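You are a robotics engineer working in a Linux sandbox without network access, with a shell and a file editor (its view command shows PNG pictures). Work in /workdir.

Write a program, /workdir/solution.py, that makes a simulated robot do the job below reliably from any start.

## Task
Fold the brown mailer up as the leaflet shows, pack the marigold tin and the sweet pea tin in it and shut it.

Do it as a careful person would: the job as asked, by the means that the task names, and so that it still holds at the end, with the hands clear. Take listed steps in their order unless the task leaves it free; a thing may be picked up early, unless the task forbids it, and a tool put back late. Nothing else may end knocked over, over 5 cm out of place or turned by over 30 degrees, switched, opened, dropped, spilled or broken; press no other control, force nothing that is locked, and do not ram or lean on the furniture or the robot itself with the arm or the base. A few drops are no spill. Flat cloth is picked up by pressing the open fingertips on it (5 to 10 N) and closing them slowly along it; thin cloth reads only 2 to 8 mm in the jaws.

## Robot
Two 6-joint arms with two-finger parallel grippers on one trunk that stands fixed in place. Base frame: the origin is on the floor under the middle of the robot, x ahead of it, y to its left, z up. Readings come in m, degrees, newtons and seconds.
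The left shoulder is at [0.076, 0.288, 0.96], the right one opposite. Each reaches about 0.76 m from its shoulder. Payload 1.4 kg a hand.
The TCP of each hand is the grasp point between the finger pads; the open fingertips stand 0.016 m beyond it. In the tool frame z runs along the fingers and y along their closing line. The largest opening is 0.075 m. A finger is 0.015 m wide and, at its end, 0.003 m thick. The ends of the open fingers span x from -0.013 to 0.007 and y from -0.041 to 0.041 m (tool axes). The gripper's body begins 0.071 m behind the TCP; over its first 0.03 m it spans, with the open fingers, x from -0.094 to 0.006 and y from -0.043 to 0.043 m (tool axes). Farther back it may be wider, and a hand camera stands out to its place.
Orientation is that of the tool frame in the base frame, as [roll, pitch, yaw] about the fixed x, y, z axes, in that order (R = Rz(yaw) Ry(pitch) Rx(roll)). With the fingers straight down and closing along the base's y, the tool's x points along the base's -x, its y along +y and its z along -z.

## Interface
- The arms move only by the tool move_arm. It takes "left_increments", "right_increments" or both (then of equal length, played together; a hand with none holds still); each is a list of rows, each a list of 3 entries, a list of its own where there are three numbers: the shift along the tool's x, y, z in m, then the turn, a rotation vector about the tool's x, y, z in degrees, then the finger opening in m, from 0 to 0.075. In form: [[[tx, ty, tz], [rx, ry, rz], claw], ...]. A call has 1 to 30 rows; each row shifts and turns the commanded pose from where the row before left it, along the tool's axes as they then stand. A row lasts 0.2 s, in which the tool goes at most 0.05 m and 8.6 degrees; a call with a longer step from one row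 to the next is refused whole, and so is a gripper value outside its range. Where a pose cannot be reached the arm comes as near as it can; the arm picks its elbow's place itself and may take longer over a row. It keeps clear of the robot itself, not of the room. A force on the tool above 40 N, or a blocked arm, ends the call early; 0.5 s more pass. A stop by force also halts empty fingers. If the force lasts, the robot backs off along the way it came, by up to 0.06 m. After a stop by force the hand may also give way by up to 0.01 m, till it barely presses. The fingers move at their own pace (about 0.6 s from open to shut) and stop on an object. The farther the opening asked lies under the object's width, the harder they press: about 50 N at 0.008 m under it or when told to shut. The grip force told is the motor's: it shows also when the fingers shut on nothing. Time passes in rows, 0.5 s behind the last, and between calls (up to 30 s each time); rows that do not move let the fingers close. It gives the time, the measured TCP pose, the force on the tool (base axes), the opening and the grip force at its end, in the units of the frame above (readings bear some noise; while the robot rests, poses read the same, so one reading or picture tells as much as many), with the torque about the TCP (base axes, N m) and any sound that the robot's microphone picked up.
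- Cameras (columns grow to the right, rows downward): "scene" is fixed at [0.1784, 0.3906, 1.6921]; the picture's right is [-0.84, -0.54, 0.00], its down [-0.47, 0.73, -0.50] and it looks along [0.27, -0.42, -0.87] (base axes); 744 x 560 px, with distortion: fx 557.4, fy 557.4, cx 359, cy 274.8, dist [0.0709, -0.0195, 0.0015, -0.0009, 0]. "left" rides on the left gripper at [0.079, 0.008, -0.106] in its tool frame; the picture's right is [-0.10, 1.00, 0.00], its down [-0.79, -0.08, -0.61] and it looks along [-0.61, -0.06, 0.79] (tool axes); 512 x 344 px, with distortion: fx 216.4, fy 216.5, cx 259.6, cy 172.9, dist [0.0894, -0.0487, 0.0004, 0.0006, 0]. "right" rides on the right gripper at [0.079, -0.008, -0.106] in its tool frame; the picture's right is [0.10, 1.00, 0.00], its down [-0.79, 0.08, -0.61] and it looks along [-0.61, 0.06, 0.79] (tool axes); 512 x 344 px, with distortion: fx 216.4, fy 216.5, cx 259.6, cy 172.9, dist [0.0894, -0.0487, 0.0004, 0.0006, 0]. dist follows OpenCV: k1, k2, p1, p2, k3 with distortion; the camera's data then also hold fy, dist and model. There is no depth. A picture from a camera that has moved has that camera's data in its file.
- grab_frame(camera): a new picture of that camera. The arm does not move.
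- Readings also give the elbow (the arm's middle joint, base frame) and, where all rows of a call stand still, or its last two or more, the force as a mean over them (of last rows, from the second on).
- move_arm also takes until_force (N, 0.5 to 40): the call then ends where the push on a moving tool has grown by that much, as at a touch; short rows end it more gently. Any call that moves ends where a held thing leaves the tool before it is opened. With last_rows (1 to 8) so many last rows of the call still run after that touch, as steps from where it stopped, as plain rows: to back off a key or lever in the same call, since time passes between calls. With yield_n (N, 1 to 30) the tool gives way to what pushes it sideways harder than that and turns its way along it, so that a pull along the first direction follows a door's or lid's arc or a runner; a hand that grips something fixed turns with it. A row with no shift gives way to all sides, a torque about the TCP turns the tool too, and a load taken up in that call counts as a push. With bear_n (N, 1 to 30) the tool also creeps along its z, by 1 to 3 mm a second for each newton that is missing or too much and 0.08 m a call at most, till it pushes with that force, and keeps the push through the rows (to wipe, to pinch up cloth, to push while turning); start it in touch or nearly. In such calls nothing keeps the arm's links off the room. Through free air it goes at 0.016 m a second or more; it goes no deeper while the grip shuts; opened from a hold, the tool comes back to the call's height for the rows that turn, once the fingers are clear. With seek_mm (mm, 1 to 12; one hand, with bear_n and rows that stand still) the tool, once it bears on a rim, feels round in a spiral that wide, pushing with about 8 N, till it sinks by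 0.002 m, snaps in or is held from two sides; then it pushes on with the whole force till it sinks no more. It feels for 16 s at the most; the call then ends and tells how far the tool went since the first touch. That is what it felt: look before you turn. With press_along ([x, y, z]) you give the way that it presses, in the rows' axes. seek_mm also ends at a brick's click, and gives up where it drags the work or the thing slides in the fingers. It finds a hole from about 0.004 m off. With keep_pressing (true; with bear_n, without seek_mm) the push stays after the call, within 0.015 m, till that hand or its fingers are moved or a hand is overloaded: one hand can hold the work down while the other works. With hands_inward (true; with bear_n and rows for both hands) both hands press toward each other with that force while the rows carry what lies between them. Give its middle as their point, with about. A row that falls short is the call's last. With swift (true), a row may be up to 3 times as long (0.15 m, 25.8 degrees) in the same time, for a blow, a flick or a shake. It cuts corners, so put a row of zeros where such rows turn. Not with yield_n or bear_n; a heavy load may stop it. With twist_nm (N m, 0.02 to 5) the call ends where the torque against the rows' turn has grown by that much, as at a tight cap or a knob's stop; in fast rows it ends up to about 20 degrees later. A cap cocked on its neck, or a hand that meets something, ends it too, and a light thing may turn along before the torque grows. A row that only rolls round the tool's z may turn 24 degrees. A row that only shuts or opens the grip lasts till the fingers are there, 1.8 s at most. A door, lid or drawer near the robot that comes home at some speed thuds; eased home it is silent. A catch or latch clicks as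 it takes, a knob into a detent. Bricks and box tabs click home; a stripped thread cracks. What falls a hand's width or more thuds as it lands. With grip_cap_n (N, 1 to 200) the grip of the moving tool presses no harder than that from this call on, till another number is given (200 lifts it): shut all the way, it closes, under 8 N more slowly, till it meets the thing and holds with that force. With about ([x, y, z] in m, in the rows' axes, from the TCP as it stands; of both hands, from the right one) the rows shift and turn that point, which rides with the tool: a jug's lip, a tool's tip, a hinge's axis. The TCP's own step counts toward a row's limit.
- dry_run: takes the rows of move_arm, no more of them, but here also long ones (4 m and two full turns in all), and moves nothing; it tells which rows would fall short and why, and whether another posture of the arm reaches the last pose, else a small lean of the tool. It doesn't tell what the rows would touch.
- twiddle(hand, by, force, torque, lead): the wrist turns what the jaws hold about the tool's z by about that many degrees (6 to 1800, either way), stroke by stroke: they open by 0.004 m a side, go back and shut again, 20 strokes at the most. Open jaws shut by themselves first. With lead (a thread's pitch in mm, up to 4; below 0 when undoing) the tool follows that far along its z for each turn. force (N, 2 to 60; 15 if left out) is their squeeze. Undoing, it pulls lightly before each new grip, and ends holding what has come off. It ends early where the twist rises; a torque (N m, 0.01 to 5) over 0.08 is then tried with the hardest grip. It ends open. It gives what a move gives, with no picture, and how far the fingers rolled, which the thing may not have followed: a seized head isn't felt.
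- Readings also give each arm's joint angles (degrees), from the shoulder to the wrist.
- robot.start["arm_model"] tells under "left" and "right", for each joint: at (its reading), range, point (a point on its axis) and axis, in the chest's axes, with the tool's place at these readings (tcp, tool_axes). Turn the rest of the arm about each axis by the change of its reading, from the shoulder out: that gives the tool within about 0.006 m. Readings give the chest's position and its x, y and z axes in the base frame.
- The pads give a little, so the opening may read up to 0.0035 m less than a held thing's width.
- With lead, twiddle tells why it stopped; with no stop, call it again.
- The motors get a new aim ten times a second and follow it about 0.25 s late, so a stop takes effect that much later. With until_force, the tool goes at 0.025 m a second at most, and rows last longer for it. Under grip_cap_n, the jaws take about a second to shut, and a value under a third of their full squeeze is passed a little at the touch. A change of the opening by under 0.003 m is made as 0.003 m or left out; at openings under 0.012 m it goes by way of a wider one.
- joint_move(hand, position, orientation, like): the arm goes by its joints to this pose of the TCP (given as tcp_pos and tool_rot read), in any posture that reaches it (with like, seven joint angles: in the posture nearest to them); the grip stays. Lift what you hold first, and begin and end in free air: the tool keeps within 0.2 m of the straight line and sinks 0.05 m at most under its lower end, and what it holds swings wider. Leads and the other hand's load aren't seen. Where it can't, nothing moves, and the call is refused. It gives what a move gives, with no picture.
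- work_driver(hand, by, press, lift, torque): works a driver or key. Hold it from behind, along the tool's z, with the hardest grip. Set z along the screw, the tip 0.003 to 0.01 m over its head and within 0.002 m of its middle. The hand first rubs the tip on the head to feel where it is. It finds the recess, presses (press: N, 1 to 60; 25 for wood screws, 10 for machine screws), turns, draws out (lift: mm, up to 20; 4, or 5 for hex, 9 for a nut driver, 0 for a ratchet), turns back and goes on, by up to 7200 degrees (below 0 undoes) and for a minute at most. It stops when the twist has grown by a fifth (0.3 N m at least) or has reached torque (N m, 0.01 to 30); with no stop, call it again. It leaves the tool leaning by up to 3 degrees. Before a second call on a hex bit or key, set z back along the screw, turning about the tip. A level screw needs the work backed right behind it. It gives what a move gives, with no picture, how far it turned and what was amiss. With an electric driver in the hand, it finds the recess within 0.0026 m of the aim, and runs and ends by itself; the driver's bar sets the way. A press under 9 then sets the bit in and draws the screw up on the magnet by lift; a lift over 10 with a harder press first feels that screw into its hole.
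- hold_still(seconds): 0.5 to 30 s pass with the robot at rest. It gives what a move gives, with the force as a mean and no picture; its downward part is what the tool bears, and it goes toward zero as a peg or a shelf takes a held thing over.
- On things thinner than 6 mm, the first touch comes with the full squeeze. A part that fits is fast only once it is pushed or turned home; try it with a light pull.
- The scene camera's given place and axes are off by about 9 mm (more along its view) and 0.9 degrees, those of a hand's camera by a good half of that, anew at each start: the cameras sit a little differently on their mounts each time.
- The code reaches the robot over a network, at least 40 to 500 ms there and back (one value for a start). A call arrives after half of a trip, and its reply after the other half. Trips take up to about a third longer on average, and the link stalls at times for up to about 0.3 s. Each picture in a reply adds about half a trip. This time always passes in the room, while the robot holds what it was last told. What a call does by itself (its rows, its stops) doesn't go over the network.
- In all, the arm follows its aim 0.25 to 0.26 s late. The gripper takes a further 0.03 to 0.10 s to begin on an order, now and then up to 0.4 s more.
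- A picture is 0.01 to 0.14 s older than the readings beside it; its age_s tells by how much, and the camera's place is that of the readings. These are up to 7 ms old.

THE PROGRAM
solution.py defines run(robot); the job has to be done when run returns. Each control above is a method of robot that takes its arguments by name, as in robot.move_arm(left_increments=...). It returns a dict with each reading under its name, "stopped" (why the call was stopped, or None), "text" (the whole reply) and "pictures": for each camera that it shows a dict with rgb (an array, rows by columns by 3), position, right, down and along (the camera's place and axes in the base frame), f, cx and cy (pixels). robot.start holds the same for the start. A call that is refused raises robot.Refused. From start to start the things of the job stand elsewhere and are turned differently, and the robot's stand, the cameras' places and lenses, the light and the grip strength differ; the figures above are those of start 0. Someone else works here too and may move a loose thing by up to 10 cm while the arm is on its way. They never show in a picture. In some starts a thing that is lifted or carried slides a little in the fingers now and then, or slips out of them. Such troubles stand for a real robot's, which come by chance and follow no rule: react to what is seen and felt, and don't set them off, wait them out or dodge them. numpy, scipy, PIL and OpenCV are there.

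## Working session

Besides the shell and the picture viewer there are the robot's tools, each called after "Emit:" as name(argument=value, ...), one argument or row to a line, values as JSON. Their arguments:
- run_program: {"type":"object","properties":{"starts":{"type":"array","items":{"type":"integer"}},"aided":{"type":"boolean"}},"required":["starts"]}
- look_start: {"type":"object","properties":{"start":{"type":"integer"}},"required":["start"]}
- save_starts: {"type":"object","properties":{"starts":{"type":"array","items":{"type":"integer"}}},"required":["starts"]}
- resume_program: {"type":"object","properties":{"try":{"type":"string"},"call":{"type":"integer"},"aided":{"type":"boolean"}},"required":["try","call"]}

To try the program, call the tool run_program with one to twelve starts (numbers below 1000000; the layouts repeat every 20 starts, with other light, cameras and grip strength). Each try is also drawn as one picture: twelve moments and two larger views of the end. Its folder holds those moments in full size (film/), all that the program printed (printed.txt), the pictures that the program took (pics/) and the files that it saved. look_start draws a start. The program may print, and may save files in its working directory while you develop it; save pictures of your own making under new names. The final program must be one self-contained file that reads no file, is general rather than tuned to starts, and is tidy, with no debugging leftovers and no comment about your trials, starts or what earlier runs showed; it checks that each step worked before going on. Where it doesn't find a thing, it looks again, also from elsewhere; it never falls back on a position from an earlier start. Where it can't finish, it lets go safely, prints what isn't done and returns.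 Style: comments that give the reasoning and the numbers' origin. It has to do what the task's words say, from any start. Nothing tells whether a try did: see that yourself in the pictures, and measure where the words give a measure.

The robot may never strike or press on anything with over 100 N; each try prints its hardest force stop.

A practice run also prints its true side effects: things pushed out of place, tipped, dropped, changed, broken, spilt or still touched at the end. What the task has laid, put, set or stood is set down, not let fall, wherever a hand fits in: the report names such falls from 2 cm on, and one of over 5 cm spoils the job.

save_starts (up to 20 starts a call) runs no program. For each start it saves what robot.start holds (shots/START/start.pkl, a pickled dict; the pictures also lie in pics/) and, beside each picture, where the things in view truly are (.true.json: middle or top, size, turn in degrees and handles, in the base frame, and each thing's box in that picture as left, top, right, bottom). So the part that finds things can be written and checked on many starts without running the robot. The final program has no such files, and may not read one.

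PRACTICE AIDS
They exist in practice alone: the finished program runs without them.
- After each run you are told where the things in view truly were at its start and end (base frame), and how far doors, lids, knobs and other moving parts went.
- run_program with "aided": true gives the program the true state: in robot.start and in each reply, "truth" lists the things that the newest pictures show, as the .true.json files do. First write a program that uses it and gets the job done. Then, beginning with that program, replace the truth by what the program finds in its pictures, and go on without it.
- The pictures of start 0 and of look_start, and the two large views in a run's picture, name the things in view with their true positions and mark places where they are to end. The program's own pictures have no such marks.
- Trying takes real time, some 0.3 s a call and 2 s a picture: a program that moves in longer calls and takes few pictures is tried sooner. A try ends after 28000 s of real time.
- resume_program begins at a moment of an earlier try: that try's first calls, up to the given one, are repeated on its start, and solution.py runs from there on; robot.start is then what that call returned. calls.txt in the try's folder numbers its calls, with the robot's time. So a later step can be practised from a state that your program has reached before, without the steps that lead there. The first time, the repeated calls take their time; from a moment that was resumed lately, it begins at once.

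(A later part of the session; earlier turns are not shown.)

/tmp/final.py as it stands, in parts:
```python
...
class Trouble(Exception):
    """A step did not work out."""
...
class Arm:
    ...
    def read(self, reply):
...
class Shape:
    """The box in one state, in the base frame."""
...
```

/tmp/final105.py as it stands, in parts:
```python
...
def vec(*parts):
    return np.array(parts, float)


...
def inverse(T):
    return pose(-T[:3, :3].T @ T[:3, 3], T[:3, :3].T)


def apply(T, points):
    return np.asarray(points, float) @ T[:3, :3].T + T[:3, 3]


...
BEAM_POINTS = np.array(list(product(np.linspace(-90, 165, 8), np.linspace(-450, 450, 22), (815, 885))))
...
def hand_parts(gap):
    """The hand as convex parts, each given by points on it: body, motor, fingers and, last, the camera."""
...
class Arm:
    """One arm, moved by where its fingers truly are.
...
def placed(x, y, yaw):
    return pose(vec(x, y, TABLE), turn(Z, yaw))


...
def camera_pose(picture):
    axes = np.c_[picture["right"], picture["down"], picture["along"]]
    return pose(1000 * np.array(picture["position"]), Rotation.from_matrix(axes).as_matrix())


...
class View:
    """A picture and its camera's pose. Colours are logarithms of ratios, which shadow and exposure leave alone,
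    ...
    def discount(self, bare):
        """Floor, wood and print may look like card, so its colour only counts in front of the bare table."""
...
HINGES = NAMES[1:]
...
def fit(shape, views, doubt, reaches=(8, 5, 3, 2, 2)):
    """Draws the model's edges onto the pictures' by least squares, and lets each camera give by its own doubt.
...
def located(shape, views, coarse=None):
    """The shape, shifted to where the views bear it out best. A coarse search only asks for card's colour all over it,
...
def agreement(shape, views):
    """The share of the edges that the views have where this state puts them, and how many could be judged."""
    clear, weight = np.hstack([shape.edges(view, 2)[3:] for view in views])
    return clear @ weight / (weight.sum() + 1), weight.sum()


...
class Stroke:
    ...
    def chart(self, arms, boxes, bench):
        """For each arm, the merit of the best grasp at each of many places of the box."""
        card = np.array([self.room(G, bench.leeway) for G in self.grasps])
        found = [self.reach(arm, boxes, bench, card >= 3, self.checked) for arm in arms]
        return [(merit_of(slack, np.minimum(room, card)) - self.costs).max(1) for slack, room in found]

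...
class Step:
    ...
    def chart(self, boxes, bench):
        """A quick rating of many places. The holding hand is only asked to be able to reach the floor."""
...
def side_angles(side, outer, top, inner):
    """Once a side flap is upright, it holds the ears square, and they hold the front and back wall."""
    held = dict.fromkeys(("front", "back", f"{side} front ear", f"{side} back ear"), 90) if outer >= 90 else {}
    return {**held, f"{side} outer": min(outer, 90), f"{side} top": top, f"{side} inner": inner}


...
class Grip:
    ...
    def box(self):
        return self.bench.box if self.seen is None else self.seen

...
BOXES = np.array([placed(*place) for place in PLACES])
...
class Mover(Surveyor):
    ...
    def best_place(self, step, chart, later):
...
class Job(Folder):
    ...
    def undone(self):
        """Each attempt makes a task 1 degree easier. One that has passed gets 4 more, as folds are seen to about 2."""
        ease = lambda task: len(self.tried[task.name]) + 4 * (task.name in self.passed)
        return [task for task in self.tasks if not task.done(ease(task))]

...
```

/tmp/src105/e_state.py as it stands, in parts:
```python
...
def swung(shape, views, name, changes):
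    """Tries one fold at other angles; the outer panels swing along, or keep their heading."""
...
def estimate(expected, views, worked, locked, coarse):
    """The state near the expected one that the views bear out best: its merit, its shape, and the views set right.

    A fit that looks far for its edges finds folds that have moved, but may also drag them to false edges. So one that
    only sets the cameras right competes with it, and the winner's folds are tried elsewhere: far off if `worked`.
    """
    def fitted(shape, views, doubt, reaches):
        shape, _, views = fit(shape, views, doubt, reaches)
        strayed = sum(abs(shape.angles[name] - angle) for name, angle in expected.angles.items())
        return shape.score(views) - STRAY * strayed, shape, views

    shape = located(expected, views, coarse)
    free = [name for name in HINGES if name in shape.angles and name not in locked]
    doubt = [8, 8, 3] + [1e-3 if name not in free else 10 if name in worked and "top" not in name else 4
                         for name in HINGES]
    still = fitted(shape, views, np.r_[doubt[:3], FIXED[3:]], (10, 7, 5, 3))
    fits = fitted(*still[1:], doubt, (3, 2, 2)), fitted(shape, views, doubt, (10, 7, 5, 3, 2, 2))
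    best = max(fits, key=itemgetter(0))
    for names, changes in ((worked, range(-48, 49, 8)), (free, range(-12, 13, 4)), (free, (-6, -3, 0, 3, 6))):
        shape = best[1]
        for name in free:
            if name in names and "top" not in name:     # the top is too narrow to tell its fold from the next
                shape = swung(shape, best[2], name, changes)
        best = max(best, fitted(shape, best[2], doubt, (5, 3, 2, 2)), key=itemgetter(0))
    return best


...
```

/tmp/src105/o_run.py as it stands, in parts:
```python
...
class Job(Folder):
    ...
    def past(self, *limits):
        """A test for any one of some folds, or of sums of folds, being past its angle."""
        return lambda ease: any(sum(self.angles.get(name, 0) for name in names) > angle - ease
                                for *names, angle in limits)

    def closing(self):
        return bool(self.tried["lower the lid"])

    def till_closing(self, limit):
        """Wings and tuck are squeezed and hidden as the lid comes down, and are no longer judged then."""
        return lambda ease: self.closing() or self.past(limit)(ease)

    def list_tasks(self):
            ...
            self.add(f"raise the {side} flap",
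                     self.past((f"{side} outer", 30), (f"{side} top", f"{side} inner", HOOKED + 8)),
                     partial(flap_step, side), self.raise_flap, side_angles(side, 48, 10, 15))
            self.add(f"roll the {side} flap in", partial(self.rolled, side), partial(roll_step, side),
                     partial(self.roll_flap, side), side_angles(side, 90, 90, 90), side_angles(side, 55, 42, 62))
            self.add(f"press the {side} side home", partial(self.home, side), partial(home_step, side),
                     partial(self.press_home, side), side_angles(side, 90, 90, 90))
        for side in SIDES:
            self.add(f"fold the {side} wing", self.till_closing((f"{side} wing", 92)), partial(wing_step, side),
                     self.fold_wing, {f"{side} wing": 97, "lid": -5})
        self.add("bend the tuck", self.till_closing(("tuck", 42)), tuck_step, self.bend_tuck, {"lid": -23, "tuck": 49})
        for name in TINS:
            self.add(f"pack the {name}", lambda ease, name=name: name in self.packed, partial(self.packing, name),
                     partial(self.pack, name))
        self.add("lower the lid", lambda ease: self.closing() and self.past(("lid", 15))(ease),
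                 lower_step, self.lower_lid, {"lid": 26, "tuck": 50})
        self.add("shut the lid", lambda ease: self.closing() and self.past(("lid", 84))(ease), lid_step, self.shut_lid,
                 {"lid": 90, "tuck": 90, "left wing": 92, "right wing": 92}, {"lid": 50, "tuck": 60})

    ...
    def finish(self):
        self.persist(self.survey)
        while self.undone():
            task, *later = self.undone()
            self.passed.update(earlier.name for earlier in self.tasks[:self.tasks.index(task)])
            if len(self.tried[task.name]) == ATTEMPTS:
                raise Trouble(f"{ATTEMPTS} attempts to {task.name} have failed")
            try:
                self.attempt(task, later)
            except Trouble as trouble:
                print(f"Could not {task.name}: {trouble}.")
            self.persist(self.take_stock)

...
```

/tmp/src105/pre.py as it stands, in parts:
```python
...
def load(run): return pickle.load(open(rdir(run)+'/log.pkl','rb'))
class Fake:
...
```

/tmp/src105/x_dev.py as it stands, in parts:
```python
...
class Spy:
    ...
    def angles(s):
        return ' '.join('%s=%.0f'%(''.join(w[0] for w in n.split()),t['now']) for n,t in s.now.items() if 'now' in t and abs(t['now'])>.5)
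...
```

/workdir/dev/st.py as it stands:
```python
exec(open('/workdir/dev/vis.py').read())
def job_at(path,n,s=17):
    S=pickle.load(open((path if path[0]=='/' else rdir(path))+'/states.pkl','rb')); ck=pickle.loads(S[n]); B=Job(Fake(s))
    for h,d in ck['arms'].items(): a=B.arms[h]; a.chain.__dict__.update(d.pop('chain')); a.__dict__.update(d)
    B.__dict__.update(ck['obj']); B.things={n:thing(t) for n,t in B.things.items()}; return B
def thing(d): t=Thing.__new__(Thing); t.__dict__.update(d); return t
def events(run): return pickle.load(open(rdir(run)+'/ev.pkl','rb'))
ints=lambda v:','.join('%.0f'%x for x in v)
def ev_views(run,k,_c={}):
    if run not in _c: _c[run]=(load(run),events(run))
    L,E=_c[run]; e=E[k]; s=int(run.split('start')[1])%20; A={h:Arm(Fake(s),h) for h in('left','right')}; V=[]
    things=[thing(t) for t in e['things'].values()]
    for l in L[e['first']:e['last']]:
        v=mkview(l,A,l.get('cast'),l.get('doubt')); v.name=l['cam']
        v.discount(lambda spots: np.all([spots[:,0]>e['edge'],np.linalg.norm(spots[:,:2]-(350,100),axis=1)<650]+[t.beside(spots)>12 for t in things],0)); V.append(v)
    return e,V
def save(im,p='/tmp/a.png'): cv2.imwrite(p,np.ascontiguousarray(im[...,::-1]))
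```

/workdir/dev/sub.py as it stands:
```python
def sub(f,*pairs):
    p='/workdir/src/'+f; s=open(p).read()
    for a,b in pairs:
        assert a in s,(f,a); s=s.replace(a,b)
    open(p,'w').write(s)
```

```bash
cd /workdir/src; python3 - <<'E'
exec(open('/workdir/dev/sub.py').read())
sub('e_state.py',
("""tried elsewhere: far off if `worked`.
""","""tried elsewhere: far off if `worked`.
    Seen edge on, a wing that has stayed open can pass as folded; so a folded one is always tried open as well.
"""),
("""                shape = swung(shape, best[2], name, changes)
""","""                opened = [10 - shape.angles[name]] if "wing" in name and shape.angles[name] > 45 else []
                shape = swung(shape, best[2], name, [*changes, *opened])
"""))
sub('o_run.py',
("""    def till_closing(self, limit):
        \"\"\"Wings and tuck are squeezed and hidden as the lid comes down, and are no longer judged then.\"\"\"
        return lambda ease: self.closing() or self.past(limit)(ease)
""","""    def till_closing(self, name, angle, then=-np.inf):
        \"\"\"Wings and tuck are squeezed and hidden as the lid comes down, so much less is asked of them `then`.\"\"\"
        return lambda ease: self.past((name, then if self.closing() else angle))(ease)
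"""),
("""self.till_closing((f"{side} wing", 92))""","""self.till_closing(f"{side} wing", 92, 45)"""),
("""self.till_closing(("tuck", 42))""","""self.till_closing("tuck", 42)"""),
("""{task.name} have failed")
""","""{task.name} have failed")
            if self.closing() and "wing" in task.name:
                raise Trouble("a wing sticks out, and cannot be folded with the lid down")
"""))
E
cd ..; cat src/[a-w]_*.py > /tmp/final.py; awk 'length>120' /tmp/final.py; cat > /tmp/q17.py <<'E'
exec(open('/workdir/dev/st.py').read())
import sys
run=sys.argv[1]; keep=[];flip=[]
for k,e in enumerate(events(run)):
    if e['kind']!='inspect' or len(e['locked'])<11: continue
    e,V=ev_views(run,k); box,A=e['got']; ws=('left wing','right wing')
    S=estimate(Shape(box,{**A,**{w:97 for w in ws if A[w]<30}}),V[-3:],set(),e['locked'],None)[1]
    for w in ws: (flip if A[w]<30 else keep).append(round(S.angles[w]))
print(run,'folded:',len(keep),'min',min(keep,default=None),'| flat but believed folded ->',flip)
E
export OMP_NUM_THREADS=1; time (ls runs | grep -E "^(103|101)_" | timeout 300 xargs -P2 -n1 python3 /tmp/q17.py 2>&1 | grep -v "folded: 0" | cut -c1-150)
```

```text
101_start130 folded: 18 min 92 | flat but believed folded -> [2, 2, 119, 0, 26, 1, -1, 0]
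101_start131 folded: 19 min 91 | flat but believed folded -> [0, 0, 22, 82, 23, 1, 24, 0, 25, 4, 84, 1, 22, 0, 21, 1, 2, 0, 19, 23, 21]
101_start132 folded: 16 min 97 | flat but believed folded -> [19, 98, 19, 1, 98, 1]
101_start133 folded: 28 min 97 | flat but believed folded -> [20, 0, 20, 1, -1, -1]
101_start140 folded: 19 min 92 | flat but believed folded -> [-2, -1, 0, 0, 0, 0, 19, 20, 20]
101_start143 folded: 16 min 92 | flat but believed folded -> [15, 2, 16, 1, 15, 1, 3, 0]
101_start144 folded: 19 min 90 | flat but believed folded -> [0, 0, 113, 2, 97, 1, 18]
101_start157 folded: 14 min 75 | flat but believed folded -> [17, 1, 18, 0, 18, 1, 1, 1]
101_start148 folded: 22 min 75 | flat but believed folded -> [0, 0, 115, 1, 22, 6, 22, 1, 20, 1, 23, 1, 23, 1, 25, 1, 7, 0, 18, 19, 102, 21, 24, 74]
103_start133 folded: 16 min 71 | flat but believed folded -> [0, 0, -1, 0]
103_start135 folded: 17 min 75 | flat but believed folded -> [1, 0, 0, 0, 1, 116, 15]
103_start136 folded: 16 min 92 | flat but believed folded -> [0, 2, 95, 4]
103_start138 folded: 19 min 92 | flat but believed folded -> [0, 1, 16]
103_start145 folded: 16 min 92 | flat but believed folded -> [1, 1, 8, 0, 8, 1, 8, 1, 2, 1]
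103_start146 folded: 18 min 92 | flat but believed folded -> [0, -2, -1, -1]
103_start149 folded: 14 min 98 | flat but believed folded -> [0, 0, 0, 1]
103_start159 folded: 22 min 96 | flat but believed folded -> [1, 0, 0, 0, 1, 0]
real	2m2.650s
user	3m48.706s
sys	0m3.774s
```

```bash
cd /workdir; cat > /tmp/q18.py <<'E'
exec(open('/workdir/dev/st.py').read())
import json
from PIL import Image
A={h:Arm(Fake(11),h) for h in('left','right')}
def view(n):
    p=json.load(open(f'/workdir/runs/105_start171/pics/{n}.json')); p['rgb']=np.array(Image.open(f'/workdir/runs/105_start171/pics/{n}.png').convert('RGB')); h=n.split('_')[1]; C=camera_pose(p)
    T=C@inverse(A[h].given_mount); v=View(p,C,(8,3),[BEAM_POINTS]+[apply(T,x) for x in hand_parts(75)[:-1]]); v.name=h
    v.discount(lambda s:(s[:,0]>230)&(np.linalg.norm(s[:,:2]-(350,150),axis=1)<260)); return v
L={**side_angles('left',90,90,90),**side_angles('right',90,90,90)}; ims=[]
for names,ang in ((('811_left','815_right'),dict(lid=0,tuck=14,rw=0)),(('838_left','841_right'),dict(lid=-3,tuck=14,rw=97)),(('864_right','868_left'),dict(lid=-23,tuck=50,rw=97)),(('1003_right','1008_left'),dict(lid=89,tuck=88,rw=97))):
    V=[view(n) for n in names]; a={**L,'lid':ang['lid'],'tuck':ang['tuck'],'right wing':ang['rw'],'left wing':8}
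    S=[located(Shape(placed(350,100,0),a),[v],((120,160,180),(20,20,12))) for v in V]
    for v,s in zip(V,S): v.camera=S[0].box@inverse(s.box)@v.camera
    s,_,V=fit(S[0],V,[1,1,1]+[5 if n in('lid','tuck') else 1e-3 for n in HINGES],(16,12,8,5,3,2,2)); ag=agreement(s,V)[0]
    for v in V: v.doubt=np.repeat((1,.3),3)
    _,t,V=estimate(Shape(s.box,{**s.angles,'left wing':97}),V,set(),L,None); print(names,'agree %.2f'%ag,{k:round(x) for k,x in t.angles.items() if k not in L},flush=True)
B=job_at('103_start133',940,13); B.angles.update(lid=90); print([t.name for t in B.undone()]); B.angles['left wing']=8; print([t.name for t in B.undone()])
B=job_at('103_start133',835,13); B.angles['right wing']=10; t=B.undone()[0]; st=t.step(B.angles); print(t.name,ints([B.angles['lid'],B.angles['tuck']]))
for B.leeway in(0,5,12):
    try: print(B.leeway,B.best_place(st,st.chart(BOXES,B),[])); break
    except NoWay: print(B.leeway,'no')
E
time timeout 280 python3 /tmp/q18.py
```

```text
('811_left', '815_right') agree 0.73 {'lid': 6, 'tuck': 10, 'right wing': 1, 'left wing': 22}
('838_left', '841_right') agree 0.57 {'lid': 1, 'tuck': 29, 'right wing': 94, 'left wing': 89}
('864_right', '868_left') agree 0.49 {'lid': -21, 'tuck': 50, 'right wing': 93, 'left wing': 112}
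('1003_right', '1008_left') agree 0.76 {'lid': 89, 'tuck': 86, 'right wing': 97, 'left wing': 2}
[]
['fold the left wing']
fold the right wing -24,50
0 no
5 (array([325., 210., -75.]), np.float64(8.501934841982326))
real	0m54.143s
user	0m54.495s
sys	0m0.130s
```

```bash
cd /workdir/src; python3 - <<'E'
exec(open('/workdir/dev/sub.py').read())
sub('e_state.py',
("""                opened = [10 - shape.angles[name]] if "wing" in name and shape.angles[name] > 45 else []
""","""                opened = vec(0, 8, 16, 24) - shape.angles[name] if "wing" in name and shape.angles[name] > 45 else []
"""))
E
cd ..; sed -i "s/^    for w in ws: (flip.*/&\n    for w in ws:\n        if A[w]>60 and S.angles[w]<88: print('  low',short(e['task']),round(A[w]),round(S.angles[w]))/" /tmp/q17.py; sed -i '/^B=job_at/,$d' /tmp/q18.py; export OMP_NUM_THREADS=1; time (ls runs | grep -E "^(103|101)_" | timeout 300 xargs -P2 -n1 python3 /tmp/q17.py 2>&1 | grep -v "folded: 0" | sed 's/flat but believed folded//' | cut -c1-130); timeout 100 python3 /tmp/q18.py
```

```text
101_start130 folded: 18 min 92 |  -> [0, 0, 29, -1, 28, 0, -1, 0]
101_start131 folded: 19 min 91 |  -> [0, 0, 23, 1, 23, 0, 24, 0, 26, 3, 23, 1, 21, 0, 24, 0, 0, -2, 19, 23, 23]
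101_start132 folded: 16 min 97 |  -> [19, 98, 19, 1, 0, 0]
101_start133 folded: 28 min 97 |  -> [20, 0, 20, 1, -1, -1]
101_start140 folded: 19 min 92 |  -> [-2, -1, 0, 0, 0, 0, 19, 21, 20]
101_start143 folded: 16 min 92 |  -> [15, 1, 17, 1, 15, 2, 1, 0]
101_start144 folded: 19 min 90 |  -> [0, 0, 23, 1, 97, 1, 18]
  low stl 75 75
101_start157 folded: 14 min 75 |  -> [17, 1, 18, 0, 17, 1, 0, 0]
  low ftrw 90 87
  low stl 75 75
101_start148 folded: 22 min 75 |  -> [0, 0, 22, 1, 24, 2, 23, 1, 22, 0, 23, 1, 23, 1, 26, 1, 6, 0, 18, 20, 20, 22, 24, 23]
  low stl 83 71
103_start133 folded: 16 min 71 |  -> [0, 0, -1, -1]
  low stl 92 75
103_start135 folded: 17 min 75 |  -> [0, 0, 0, 0, 1, 1, 16]
103_start136 folded: 16 min 92 |  -> [-1, 0, 95, 4]
103_start138 folded: 19 min 92 |  -> [0, 0, 16]
103_start145 folded: 16 min 92 |  -> [0, 0, 8, 0, 8, 1, 8, 1, 1, 1]
103_start146 folded: 18 min 92 |  -> [0, -3, -1, -1]
103_start149 folded: 14 min 98 |  -> [0, 0, 0, 0]
103_start159 folded: 22 min 96 |  -> [1, 0, 0, 0, 1, -1]
('811_left', '815_right') agree 0.73 {'lid': 6, 'tuck': 9, 'right wing': 1, 'left wing': 24}
('838_left', '841_right') agree 0.57 {'lid': 1, 'tuck': 29, 'right wing': 94, 'left wing': 89}
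('864_right', '868_left') agree 0.49 {'lid': -21, 'tuck': 50, 'right wing': 93, 'left wing': 23}
('1003_right', '1008_left') agree 0.76 {'lid': 89, 'tuck': 86, 'right wing': 97, 'left wing': -20}
real	2m32.010s
user	4m39.803s
sys	0m5.143s
```

```bash
cd /workdir; ./mk.sh z1.py; cp solution.py /tmp/solA.py; cat src/[a-w]_*.py > solution.py; cp solution.py /tmp/final.py; awk 'length>120' solution.py; diff /tmp/final105.py solution.py | grep '^>' ; timeout 400 ./mockall.sh /tmp/solA.py 19; cat /tmp/mockall.txt; cmp solution.py <(cat src/[a-w]_*.py) && echo final-in-place
```

```text
>     Seen edge on, a wing that has stayed open can pass as folded; so a folded one is always tried open as well.
>                 opened = vec(0, 8, 16, 24) - shape.angles[name] if "wing" in name and shape.angles[name] > 45 else []
>                 shape = swung(shape, best[2], name, [*changes, *opened])
>     def till_closing(self, name, angle, then=-np.inf):
>         """Wings and tuck are squeezed and hidden as the lid comes down, so much less is asked of them `then`."""
>         return lambda ease: self.past((name, then if self.closing() else angle))(ease)
>             self.add(f"fold the {side} wing", self.till_closing(f"{side} wing", 92, 45), partial(wing_step, side),
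>         self.add("bend the tuck", self.till_closing("tuck", 42), tuck_step, self.bend_tuck, {"lid": -23, "tuck": 49})
>             if self.closing() and "wing" in task.name:
>                 raise Trouble("a wing sticks out, and cannot be folded with the lid down")
DONE 573 calls, cpu 189 again: {} help 0  mock 19 sim 1478 s, 545 calls, 28 pics, cpu 192 s 

final-in-place
```

Emit:
run_program(
  starts=[172,173,174,175,176,177,178,179,180,181,182,191],
)

```text
start 172: the program ran to its end; ended at 2634 s after 983 calls; force stops 0; side effects: none; picture: runs/106_start172/film.png
truly, at the start (base frame, m): brown mailer middle [0.324, -0.018, 0.741], turned -109.0 degrees; marigold tin middle [0.374, -0.238, 0.764], turned -141.0 degrees; brown mailer inside top [0.328, -0.019, 0.742], turned -109.0 degrees; sweet pea tin middle [0.437, -0.305, 0.764], turned -133.0 degrees; brown mailer front wall middle [0.249, 0.008, 0.741], turned to 0.0 degrees (shut 90.0, open 0.0); brown mailer left front ear middle [0.285, 0.109, 0.741], turned to -0.0 degrees (shut 90.0, open 0.0); brown mailer left outer wall middle [0.361, 0.088, 0.741], turned to -0.0 degrees (shut 90.0, open 0.0); brown mailer left wall top middle [0.37, 0.115, 0.741], turned to 0.0 degrees (shut 90.0, open 0.0); brown mailer right front ear middle [0.215, -0.093, 0.741], turned to -0.0 degrees (shut 90.0, open 0.0); brown mailer left inner wall middle [0.379, 0.141, 0.741], turned to 0.0 degrees (shut 90.0, open 0.0); brown mailer back wall middle [0.399, -0.044, 0.741], turned to -0.0 degrees (shut 90.0, open 0.0); brown mailer right outer wall middle [0.287, -0.124, 0.741], turned to -0.0 degrees (shut 90.0, open 0.0); brown mailer right inner wall middle [0.268, -0.177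, 0.741], turned to 0.0 degrees (shut 90.0, open 0.0); brown mailer left back ear middle [0.433, 0.057, 0.741], turned to 0.0 degrees (shut 90.0, open 0.0); seed tin board middle [0.406, -0.272, 0.745], turned -137.0 degrees; brown mailer right wall top middle [0.277, -0.15, 0.741], turned to 0.0 degrees (shut 90.0, open 0.0)
truly, at the end (base frame, m): seed tin board middle [0.406, -0.272, 0.745], turned -137.0 degrees; brown mailer right wall top middle [0.242, 0.181, 0.793], turned to 87.9 degrees (shut 90.0, open 0.0); brown mailer right outer wall middle [0.24, 0.183, 0.767], turned to 89.5 degrees (shut 90.0, open 0.0); brown mailer right lid wing middle [0.248, 0.176, 0.772], turned to 96.5 degrees (shut 90.0, open 0.0); yellow t-shirt middle [0.66, -0.456, 0.768], its own corners (two of the hem, then the upper outer ends) [[0.597, -0.438, 0.742], [0.626, -0.525, 0.742], [0.656, -0.552, 0.741], [0.616, -0.374, 0.741]], the middle of its top edge [0.76, -0.477, 0.742], 20% lying open; brown mailer front wall middle [0.339, 0.16, 0.767], turned to 89.3 degrees (shut 90.0, open 0.0); brown mailer tuck flap middle [0.337, 0.158, 0.766], turned to 88.4 degrees (shut 90.0, open 0.0); brown mailer lid middle [0.301, 0.122, 0.791], turned to 91.1 degrees (shut 90.0, open 0.0)
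truly, parts that move: brown mailer front wall turns from 90 (shut) to 0 (open) degrees: 0 at the start, 0 to 162.9 on the way, 89.3 at the end; brown mailer left front ear turns from 90 (shut) to 0 (open) degrees: -0 at the start, -73 to 164.9 on the way, 89.5 at the end; brown mailer left outer wall turns from 90 (shut) to 0 (open) degrees: -0 at the start, -0.1 to 90.5 on the way, 89.5 at the end; brown mailer left wall top turns from 90 (shut) to 0 (open) degrees: 0 at the start, -0.3 to 100 on the way, 88.1 at the end; brown mailer right front ear turns from 90 (shut) to 0 (open) degrees: -0 at the start, -73 to 157 on the way, 89.5 at the end; brown mailer left inner wall turns from 90 (shut) to 0 (open) degrees: 0 at the start, -0.3 to 104.4 on the way, 92 at the end; brown mailer back wall turns from 90 (shut) to 0 (open) degrees: -0 at the start, -0.1 to 159.1 on the way, 91.2 at the end; brown mailer right outer wall turns from 90 (shut) to 0 (open) degrees: -0 at the start, -0.1 to 90.5 on the way, 89.5 at the end

start 173: the program ran to its end; ended at 1345 s after 528 calls; force stops 0; side effects: none; picture: runs/106_start173/film.png
truly, at the start (base frame, m): brown mailer middle [0.329, 0.071, 0.741], turned -116.0 degrees; marigold tin middle [0.344, -0.22, 0.764], turned -47.0 degrees; brown mailer inside top [0.332, 0.069, 0.742], turned -116.0 degrees; sweet pea tin middle [0.407, -0.153, 0.766], turned -39.0 degrees; brown mailer front wall middle [0.258, 0.106, 0.741], turned to 0.0 degrees (shut 90.0, open 0.0); brown mailer left outer wall middle [0.378, 0.171, 0.741], turned to 0.0 degrees (shut 90.0, open 0.0); brown mailer left front ear middle [0.306, 0.201, 0.741], turned to 0.0 degrees (shut 90.0, open 0.0); brown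 mailer back wall middle [0.4, 0.035, 0.741], turned to 0.0 degrees (shut 90.0, open 0.0); brown mailer left wall top middle [0.391, 0.197, 0.741], turned to 0.0 degrees (shut 90.0, open 0.0); brown mailer left back ear middle [0.446, 0.132, 0.741], turned to 0.0 degrees (shut 90.0, open 0.0); brown mailer right outer wall middle [0.279, -0.03, 0.741], turned to -0.0 degrees (shut 90.0, open 0.0); seed tin board middle [0.375, -0.187, 0.747], turned -43.0 degrees; brown mailer left inner wall middle [0.403, 0.221, 0.741], turned to 0.0 degrees (shut 90.0, open 0.0); brown mailer right front ear middle [0.212, 0.009, 0.741], turned to -0.0 degrees (shut 90.0, open 0.0); brown mailer right back ear middle [0.351, -0.059, 0.741], turned to 0.0 degrees (shut 90.0, open 0.0); brown mailer right wall top middle [0.267, -0.055, 0.741], turned to -0.0 degrees (shut 90.0, open 0.0)
truly, at the end (base frame, m): brown mailer middle [0.388, 0.14, 0.741], turned -106.0 degrees; marigold tin middle [0.343, -0.219, 0.764], turned -47.0 degrees; brown mailer inside top [0.392, 0.139, 0.742], turned -106.0 degrees; sweet pea tin middle [0.404, -0.153, 0.764], turned -38.0 degrees; brown mailer left inner wall middle [0.435, 0.301, 0.748], turned to 13.5 degrees (shut 90.0, open 0.0); brown mailer left wall top middle [0.427, 0.275, 0.741], turned to 0.3 degrees (shut 90.0, open 0.0); brown mailer left front ear middle [0.38, 0.231, 0.768], turned to 86.1 degrees (shut 90.0, open 0.0); brown mailer left outer wall middle [0.419, 0.248, 0.741], turned to 0.4 degrees (shut 90.0, open 0.0); brown mailer left back ear middle [0.452, 0.205, 0.773], turned to 98.5 degrees (shut 90.0, open 0.0); brown mailer left lid wing middle [0.522, 0.202, 0.83], turned to 0.1 degrees (shut 90.0, open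 0.0); brown mailer front wall middle [0.334, 0.156, 0.766], turned to 82.9 degrees (shut 90.0, open 0.0); seed tin board middle [0.374, -0.186, 0.745], turned -43.0 degrees
truly, parts that move: brown mailer front wall turns from 90 (shut) to 0 (open) degrees: 0 at the start, 0 to 163 on the way, 82.9 at the end; brown mailer left outer wall turns from 90 (shut) to 0 (open) degrees: 0 at the start, -0.1 to 0.6 on the way, 0.4 at the end; brown mailer left front ear turns from 90 (shut) to 0 (open) degrees: 0 at the start, -73.1 to 166.1 on the way, 86.1 at the end; brown mailer back wall turns from 90 (shut) to 0 (open) degrees: 0 at the start, -0.1 to 162.3 on the way, 63.5 at the end; brown mailer left wall top turns from 90 (shut) to 0 (open) degrees: 0 at the start, 0 to 13.7 on the way, 0.3 at the end; brown mailer left back ear turns from 90 (shut) to 0 (open) degrees: 0 at the start, -71.7 to 172 on the way, 98.5 at the end; brown mailer right outer wall turns from 90 (shut) to 0 (open) degrees: -0 at the start, -0.2 to 3.3 on the way, 0.5 at the end; brown mailer left inner wall turns from 90 (shut) to 0 (open) degrees: 0 at the start, -0.3 to 38.6 on the way, 13.5 at the end
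Could not raise the front wall: the right arm stopped: row 10 (row 10: the arm would meet the other arm; short by 0.007 m and 1.0 degrees).
Could not fold the right back ear in: there is no place for the box where the arms can work on it.
Could not fold the right back ear in: there is no place for the box where the arms can work on it.
Could not fold the right back ear in: there is no place for the box where the arms can work on it.
Could not fold the right back ear in: there is no place for the box where the arms can work on it.
Could not fold the right back ear in: there is no place for the box where the arms can work on it.
Could not fold the right back ear in: there is no place for the box where the arms can work on it.
Could not fold the right back ear in: there is no place for the box where the arms can work on it.
Stopped: 8 attempts to fold the right back ear in have failed. Not done: fold the right back ear in, fold the right front ear in, square the back wall, square the front wall, raise the left flap, roll the left flap in, press the left side home, raise the right flap, roll the right flap in, press the right side home, fold the left wing, fold the right wing, bend the tuck, pack the marigold tin, pack the sweet pea tin, lower the lid, shut the lid.

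start 174: the program ran to its end; ended at 2560 s after 947 calls; force stops 0; side effects: none; picture: runs/106_start174/film.png
truly, at the start (base frame, m): brown mailer middle [0.327, 0.211, 0.741], turned -87.0 degrees; marigold tin middle [0.34, -0.239, 0.764], turned -46.0 degrees; brown mailer inside top [0.331, 0.211, 0.742], turned -87.0 degrees; sweet pea tin middle [0.402, -0.171, 0.764], turned -38.0 degrees; brown mailer right outer wall middle [0.332, 0.099, 0.741], turned to -0.0 degrees (shut 90.0, open 0.0); brown mailer right front ear middle [0.254, 0.101, 0.741], turned to -0.0 degrees (shut 90.0, open 0.0); brown mailer right wall top middle [0.333, 0.071, 0.741], turned to 0.0 degrees (shut 90.0, open 0.0); brown mailer front wall middle [0.247, 0.208, 0.741], turned to 0.0 degrees (shut 90.0, open 0.0); brown mailer right inner wall middle [0.334, 0.043, 0.741], turned to 0.0 degrees (shut 90.0, open 0.0); brown mailer right back ear middle [0.409, 0.108, 0.741], turned to 0.0 degrees (shut 90.0, open 0.0); brown mailer back wall middle [0.406, 0.215, 0.741], turned to -0.0 degrees (shut 90.0, open 0.0); brown mailer left front ear middle [0.244, 0.314, 0.741], turned to -0.0 degrees (shut 90.0, open 0.0); brown mailer left outer wall middle [0.321, 0.323, 0.741], turned to -0.0 degrees (shut 90.0, open 0.0); brown mailer right lid wing middle [0.491, 0.122, 0.741], turned to 0.0 degrees (shut 90.0, open 0.0); brown mailer lid middle [0.484, 0.219, 0.741], turned to -0.0 degrees (shut 90.0, open 0.0); brown mailer left back ear middle [0.399, 0.321, 0.741], turned to 0.0 degrees (shut 90.0, open 0.0)
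truly, at the end (base frame, m): seed tin board middle [0.371, -0.205, 0.745], turned -42.0 degrees; yellow t-shirt middle [0.66, -0.356, 0.768], its own corners (two of the hem, then the upper outer ends) [[0.597, -0.338, 0.742], [0.626, -0.425, 0.742], [0.656, -0.452, 0.741], [0.616, -0.274, 0.741]], the middle of its top edge [0.76, -0.377, 0.742], 20% lying open; brown mailer right wall top middle [0.281, 0.129, 0.793], turned to 88.1 degrees (shut 90.0, open 0.0); brown mailer right outer wall middle [0.279, 0.13, 0.767], turned to 89.5 degrees (shut 90.0, open 0.0)
truly, parts that move: brown mailer right outer wall turns from 90 (shut) to 0 (open) degrees: -0 at the start, -0.1 to 90.5 on the way, 89.5 at the end; brown mailer right front ear turns from 90 (shut) to 0 (open) degrees: -0 at the start, -77.2 to 162.3 on the way, 89.5 at the end; brown mailer right wall top turns from 90 (shut) to 0 (open) degrees: 0 at the start, -0.2 to 103.1 on the way, 88.1 at the end; brown mailer front wall turns from 90 (shut) to 0 (open) degrees: 0 at the start, 0 to 163.7 on the way, 89.4 at the end; brown mailer right inner wall turns from 90 (shut) to 0 (open) degrees: 0 at the start, -0.4 to 99.1 on the way, 91.9 at the end; brown mailer right back ear turns from 90 (shut) to 0 (open) degrees: 0 at the start, -72.6 to 157.7 on the way, 89.5 at the end; brown mailer back wall turns from 90 (shut) to 0 (open) degrees: -0 at the start, -0.1 to 162.7 on the way, 91.1 at the end; brown mailer left front ear turns from 90 (shut) to 0 (open) degrees: -0 at the start, -77.2 to 163.2 on the way, 89.5 at the end

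start 175: the program ran to its end; ended at 3050 s after 1080 calls; force stops 0; side effects: none; picture: runs/106_start175/film.png
truly, at the start (base frame, m): brown mailer middle [0.392, 0.082, 0.741], turned -122.0 degrees; marigold tin middle [0.423, -0.194, 0.764], turned -116.0 degrees; brown mailer inside top [0.395, 0.08, 0.742], turned -122.0 degrees; sweet pea tin middle [0.508, -0.228, 0.764], turned -108.0 degrees; brown mailer right front ear middle [0.269, 0.034, 0.741], turned to -0.0 degrees (shut 90.0, open 0.0); brown mailer front wall middle [0.325, 0.125, 0.741], turned to 0.0 degrees (shut 90.0, open 0.0); brown mailer right outer wall middle [0.332, -0.012, 0.741], turned to -0.0 degrees (shut 90.0, open 0.0); brown mailer right wall top middle [0.317, -0.036, 0.741], turned to 0.0 degrees (shut 90.0, open 0.0); brown mailer right inner wall middle [0.302, -0.06, 0.741], turned to 0.0 degrees (shut 90.0, open 0.0); brown mailer right back ear middle [0.401, -0.049, 0.741], turned to 0.0 degrees (shut 90.0, open 0.0); brown mailer left front ear middle [0.383, 0.214, 0.741], turned to -0.0 degrees (shut 90.0, open 0.0); brown mailer back wall middle [0.459, 0.04, 0.741], turned to -0.0 degrees (shut 90.0, open 0.0); brown mailer left outer wall middle [0.452, 0.177, 0.741], turned to -0.0 degrees (shut 90.0, open 0.0); brown mailer left wall top middle [0.467, 0.201, 0.741], turned to 0.0 degrees (shut 90.0, open 0.0); brown mailer left back ear middle [0.515, 0.131, 0.741], turned to 0.0 degrees (shut 90.0, open 0.0); brown mailer right lid wing middle [0.475, -0.085, 0.741], turned to 0.0 degrees (shut 90.0, open 0.0)
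truly, at the end (base frame, m): seed tin board middle [0.466, -0.211, 0.745], turned -112.0 degrees
truly, parts that move: brown mailer right front ear turns from 90 (shut) to 0 (open) degrees: -0 at the start, -75.2 to 156.8 on the way, 89.5 at the end; brown mailer front wall turns from 90 (shut) to 0 (open) degrees: 0 at the start, 0 to 163.5 on the way, 89.4 at the end; brown mailer right outer wall turns from 90 (shut) to 0 (open) degrees: -0 at the start, -0.1 to 90.5 on the way, 89.5 at the end; brown mailer right wall top turns from 90 (shut) to 0 (open) degrees: 0 at the start, -0.3 to 103.2 on the way, 88 at the end; brown mailer right inner wall turns from 90 (shut) to 0 (open) degrees: 0 at the start, -0.5 to 97 on the way, 91.8 at the end; brown mailer right back ear turns from 90 (shut) to 0 (open) degrees: 0 at the start, -75.5 to 163 on the way, 89.5 at the end; brown mailer left front ear turns from 90 (shut) to 0 (open) degrees: -0 at the start, -75.2 to 169.8 on the way, 89.5 at the end; brown mailer back wall turns from 90 (shut) to 0 (open) degrees: -0 at the start, -0.1 to 163.5 on the way, 91 at the end
Could not raise the front wall: the right arm stopped: row 10 (row 10: the arm would meet the other arm; short by 0.008 m and 1.0 degrees).

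start 176: the program ran to its end; ended at 2851 s after 1029 calls; force stops 1, the hardest at 40 N; side effects: none; picture: runs/106_start176/film.png
truly, at the start (base frame, m): brown mailer middle [0.371, 0.232, 0.741], turned -61.0 degrees; marigold tin middle [0.487, -0.13, 0.764], turned 95.0 degrees; brown mailer inside top [0.374, 0.233, 0.742], turned -61.0 degrees; sweet pea tin middle [0.397, -0.144, 0.764], turned 103.0 degrees; brown mailer front wall middle [0.301, 0.193, 0.741], turned to 0.0 degrees (shut 90.0, open 0.0); brown mailer left front ear middle [0.251, 0.287, 0.741], turned to -0.0 degrees (shut 90.0, open 0.0); brown mailer left outer wall middle [0.316, 0.33, 0.741], turned to -0.0 degrees (shut 90.0, open 0.0); brown mailer left wall top middle [0.303, 0.354, 0.741], turned to 0.0 degrees (shut 90.0, open 0.0); brown mailer left inner wall middle [0.289, 0.379, 0.741], turned to 0.0 degrees (shut 90.0, open 0.0); brown mailer back wall middle [0.44, 0.27, 0.741], turned to -0.0 degrees (shut 90.0, open 0.0); brown mailer left back ear middle [0.387, 0.363, 0.741], turned to 0.0 degrees (shut 90.0, open 0.0); brown mailer right front ear middle [0.354, 0.1, 0.741], turned to -0.0 degrees (shut 90.0, open 0.0); brown mailer right outer wall middle [0.425, 0.133, 0.741], turned to -0.0 degrees (shut 90.0, open 0.0); brown mailer right wall top middle [0.438, 0.109, 0.741], turned to 0.0 degrees (shut 90.0, open 0.0); brown mailer right back ear middle [0.49, 0.176, 0.741], turned to 0.0 degrees (shut 90.0, open 0.0); brown mailer lid middle [0.509, 0.308, 0.741], turned to -0.0 degrees (shut 90.0, open 0.0)
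truly, at the end (base frame, m): brown mailer middle [0.354, 0.074, 0.741], turned 152.0 degrees; seed tin board middle [0.442, -0.137, 0.745], turned 99.0 degrees; brown mailer right front ear middle [0.294, 0.139, 0.766], turned to 89.5 degrees (shut 90.0, open 0.0)
truly, parts that move: brown mailer front wall turns from 90 (shut) to 0 (open) degrees: 0 at the start, 0 to 159.6 on the way, 89.3 at the end; brown mailer left front ear turns from 90 (shut) to 0 (open) degrees: -0 at the start, -61.6 to 163.3 on the way, 89.5 at the end; brown mailer left outer wall turns from 90 (shut) to 0 (open) degrees: -0 at the start, -0.1 to 90.5 on the way, 89.5 at the end; brown mailer left wall top turns from 90 (shut) to 0 (open) degrees: 0 at the start, -0.1 to 101 on the way, 88.8 at the end; brown mailer left inner wall turns from 90 (shut) to 0 (open) degrees: 0 at the start, -0.5 to 100.5 on the way, 90.9 at the end; brown mailer back wall turns from 90 (shut) to 0 (open) degrees: -0 at the start, -0 to 162.1 on the way, 91.2 at the end; brown mailer left back ear turns from 90 (shut) to 0 (open) degrees: 0 at the start, -70.8 to 172 on the way, 89.5 at the end; brown mailer right front ear turns from 90 (shut) to 0 (open) degrees: -0 at the start, -61.6 to 163.1 on the way, 89.5 at the end

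start 177: the program ran to its end; ended at 3383 s after 1264 calls; force stops 0; side effects: none; picture: runs/106_start177/film.png
truly, at the start (base frame, m): brown mailer middle [0.356, 0.076, 0.741], turned -77.0 degrees; marigold tin middle [0.4, -0.254, 0.764], turned -82.0 degrees; brown mailer inside top [0.36, 0.076, 0.742], turned -77.0 degrees; sweet pea tin middle [0.49, -0.235, 0.764], turned -74.0 degrees; brown mailer front wall middle [0.279, 0.058, 0.741], turned to 0.0 degrees (shut 90.0, open 0.0); brown mailer left front ear middle [0.256, 0.162, 0.741], turned to -0.0 degrees (shut 90.0, open 0.0); brown mailer left outer wall middle [0.331, 0.185, 0.741], turned to -0.0 degrees (shut 90.0, open 0.0); brown mailer right front ear middle [0.304, -0.046, 0.741], turned to -0.0 degrees (shut 90.0, open 0.0); brown mailer left wall top middle [0.324, 0.212, 0.741], turned to 0.0 degrees (shut 90.0, open 0.0); brown mailer right outer wall middle [0.381, -0.034, 0.741], turned to -0.0 degrees (shut 90.0, open 0.0); brown mailer left inner wall middle [0.318, 0.239, 0.741], turned to 0.0 degrees (shut 90.0, open 0.0); brown mailer back wall middle [0.434, 0.094, 0.741], turned to -0.0 degrees (shut 90.0, open 0.0); brown mailer left back ear middle [0.408, 0.197, 0.741], turned to 0.0 degrees (shut 90.0, open 0.0); brown mailer right wall top middle [0.388, -0.061, 0.741], turned to 0.0 degrees (shut 90.0, open 0.0); brown mailer right inner wall middle [0.394, -0.088, 0.741], turned to 0.0 degrees (shut 90.0, open 0.0); brown mailer right back ear middle [0.456, -0.011, 0.741], turned to 0.0 degrees (shut 90.0, open 0.0)
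truly, at the end (base frame, m): seed tin board middle [0.445, -0.244, 0.745], turned -78.0 degrees; brown mailer right wall top middle [0.312, 0.129, 0.793], turned to 87.4 degrees (shut 90.0, open 0.0)
truly, parts that move: brown mailer front wall turns from 90 (shut) to 0 (open) degrees: 0 at the start, 0 to 163.2 on the way, 89.4 at the end; brown mailer left front ear turns from 90 (shut) to 0 (open) degrees: -0 at the start, -73.4 to 161.8 on the way, 89.5 at the end; brown mailer left outer wall turns from 90 (shut) to 0 (open) degrees: -0 at the start, -0.1 to 90.5 on the way, 89.5 at the end; brown mailer right front ear turns from 90 (shut) to 0 (open) degrees: -0 at the start, -73.4 to 161.7 on the way, 89.5 at the end; brown mailer left wall top turns from 90 (shut) to 0 (open) degrees: 0 at the start, -0.7 to 96.9 on the way, 90.2 at the end; brown mailer right outer wall turns from 90 (shut) to 0 (open) degrees: -0 at the start, -0.1 to 90.5 on the way, 89.5 at the end; brown mailer left inner wall turns from 90 (shut) to 0 (open) degrees: 0 at the start, -0.3 to 127.2 on the way, 89.6 at the end; brown mailer back wall turns from 90 (shut) to 0 (open) degrees: -0 at the start, -0.3 to 162.7 on the way, 91.1 at the end

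start 178: the program ran to its end; ended at 2605 s after 973 calls; force stops 0; side effects: none; picture: runs/106_start178/film.png
truly, at the start (base frame, m): brown mailer middle [0.259, 0.19, 0.741], turned -73.0 degrees; marigold tin middle [0.341, -0.149, 0.764], turned -130.0 degrees; brown mailer inside top [0.262, 0.191, 0.742], turned -73.0 degrees; sweet pea tin middle [0.415, -0.204, 0.764], turned -122.0 degrees; brown mailer back wall middle [0.335, 0.212, 0.741], turned to -0.0 degrees (shut 90.0, open 0.0); brown mailer left back ear middle [0.303, 0.314, 0.741], turned to 0.0 degrees (shut 90.0, open 0.0); brown mailer lid middle [0.41, 0.235, 0.741], turned to -0.0 degrees (shut 90.0, open 0.0); brown mailer left outer wall middle [0.227, 0.297, 0.741], turned to -0.0 degrees (shut 90.0, open 0.0); brown mailer left lid wing middle [0.384, 0.328, 0.741], turned to 0.0 degrees (shut 90.0, open 0.0); brown mailer right back ear middle [0.364, 0.11, 0.741], turned to 0.0 degrees (shut 90.0, open 0.0); brown mailer left wall top middle [0.218, 0.324, 0.741], turned to 0.0 degrees (shut 90.0, open 0.0); brown mailer front wall middle [0.183, 0.167, 0.741], turned to 0.0 degrees (shut 90.0, open 0.0); brown mailer right lid wing middle [0.439, 0.143, 0.741], turned to 0.0 degrees (shut 90.0, open 0.0); brown mailer right outer wall middle [0.291, 0.082, 0.741], turned to -0.0 degrees (shut 90.0, open 0.0); brown mailer left inner wall middle [0.211, 0.351, 0.741], turned to 0.0 degrees (shut 90.0, open 0.0); brown mailer tuck flap middle [0.482, 0.256, 0.741], turned to -0.0 degrees (shut 90.0, open 0.0)
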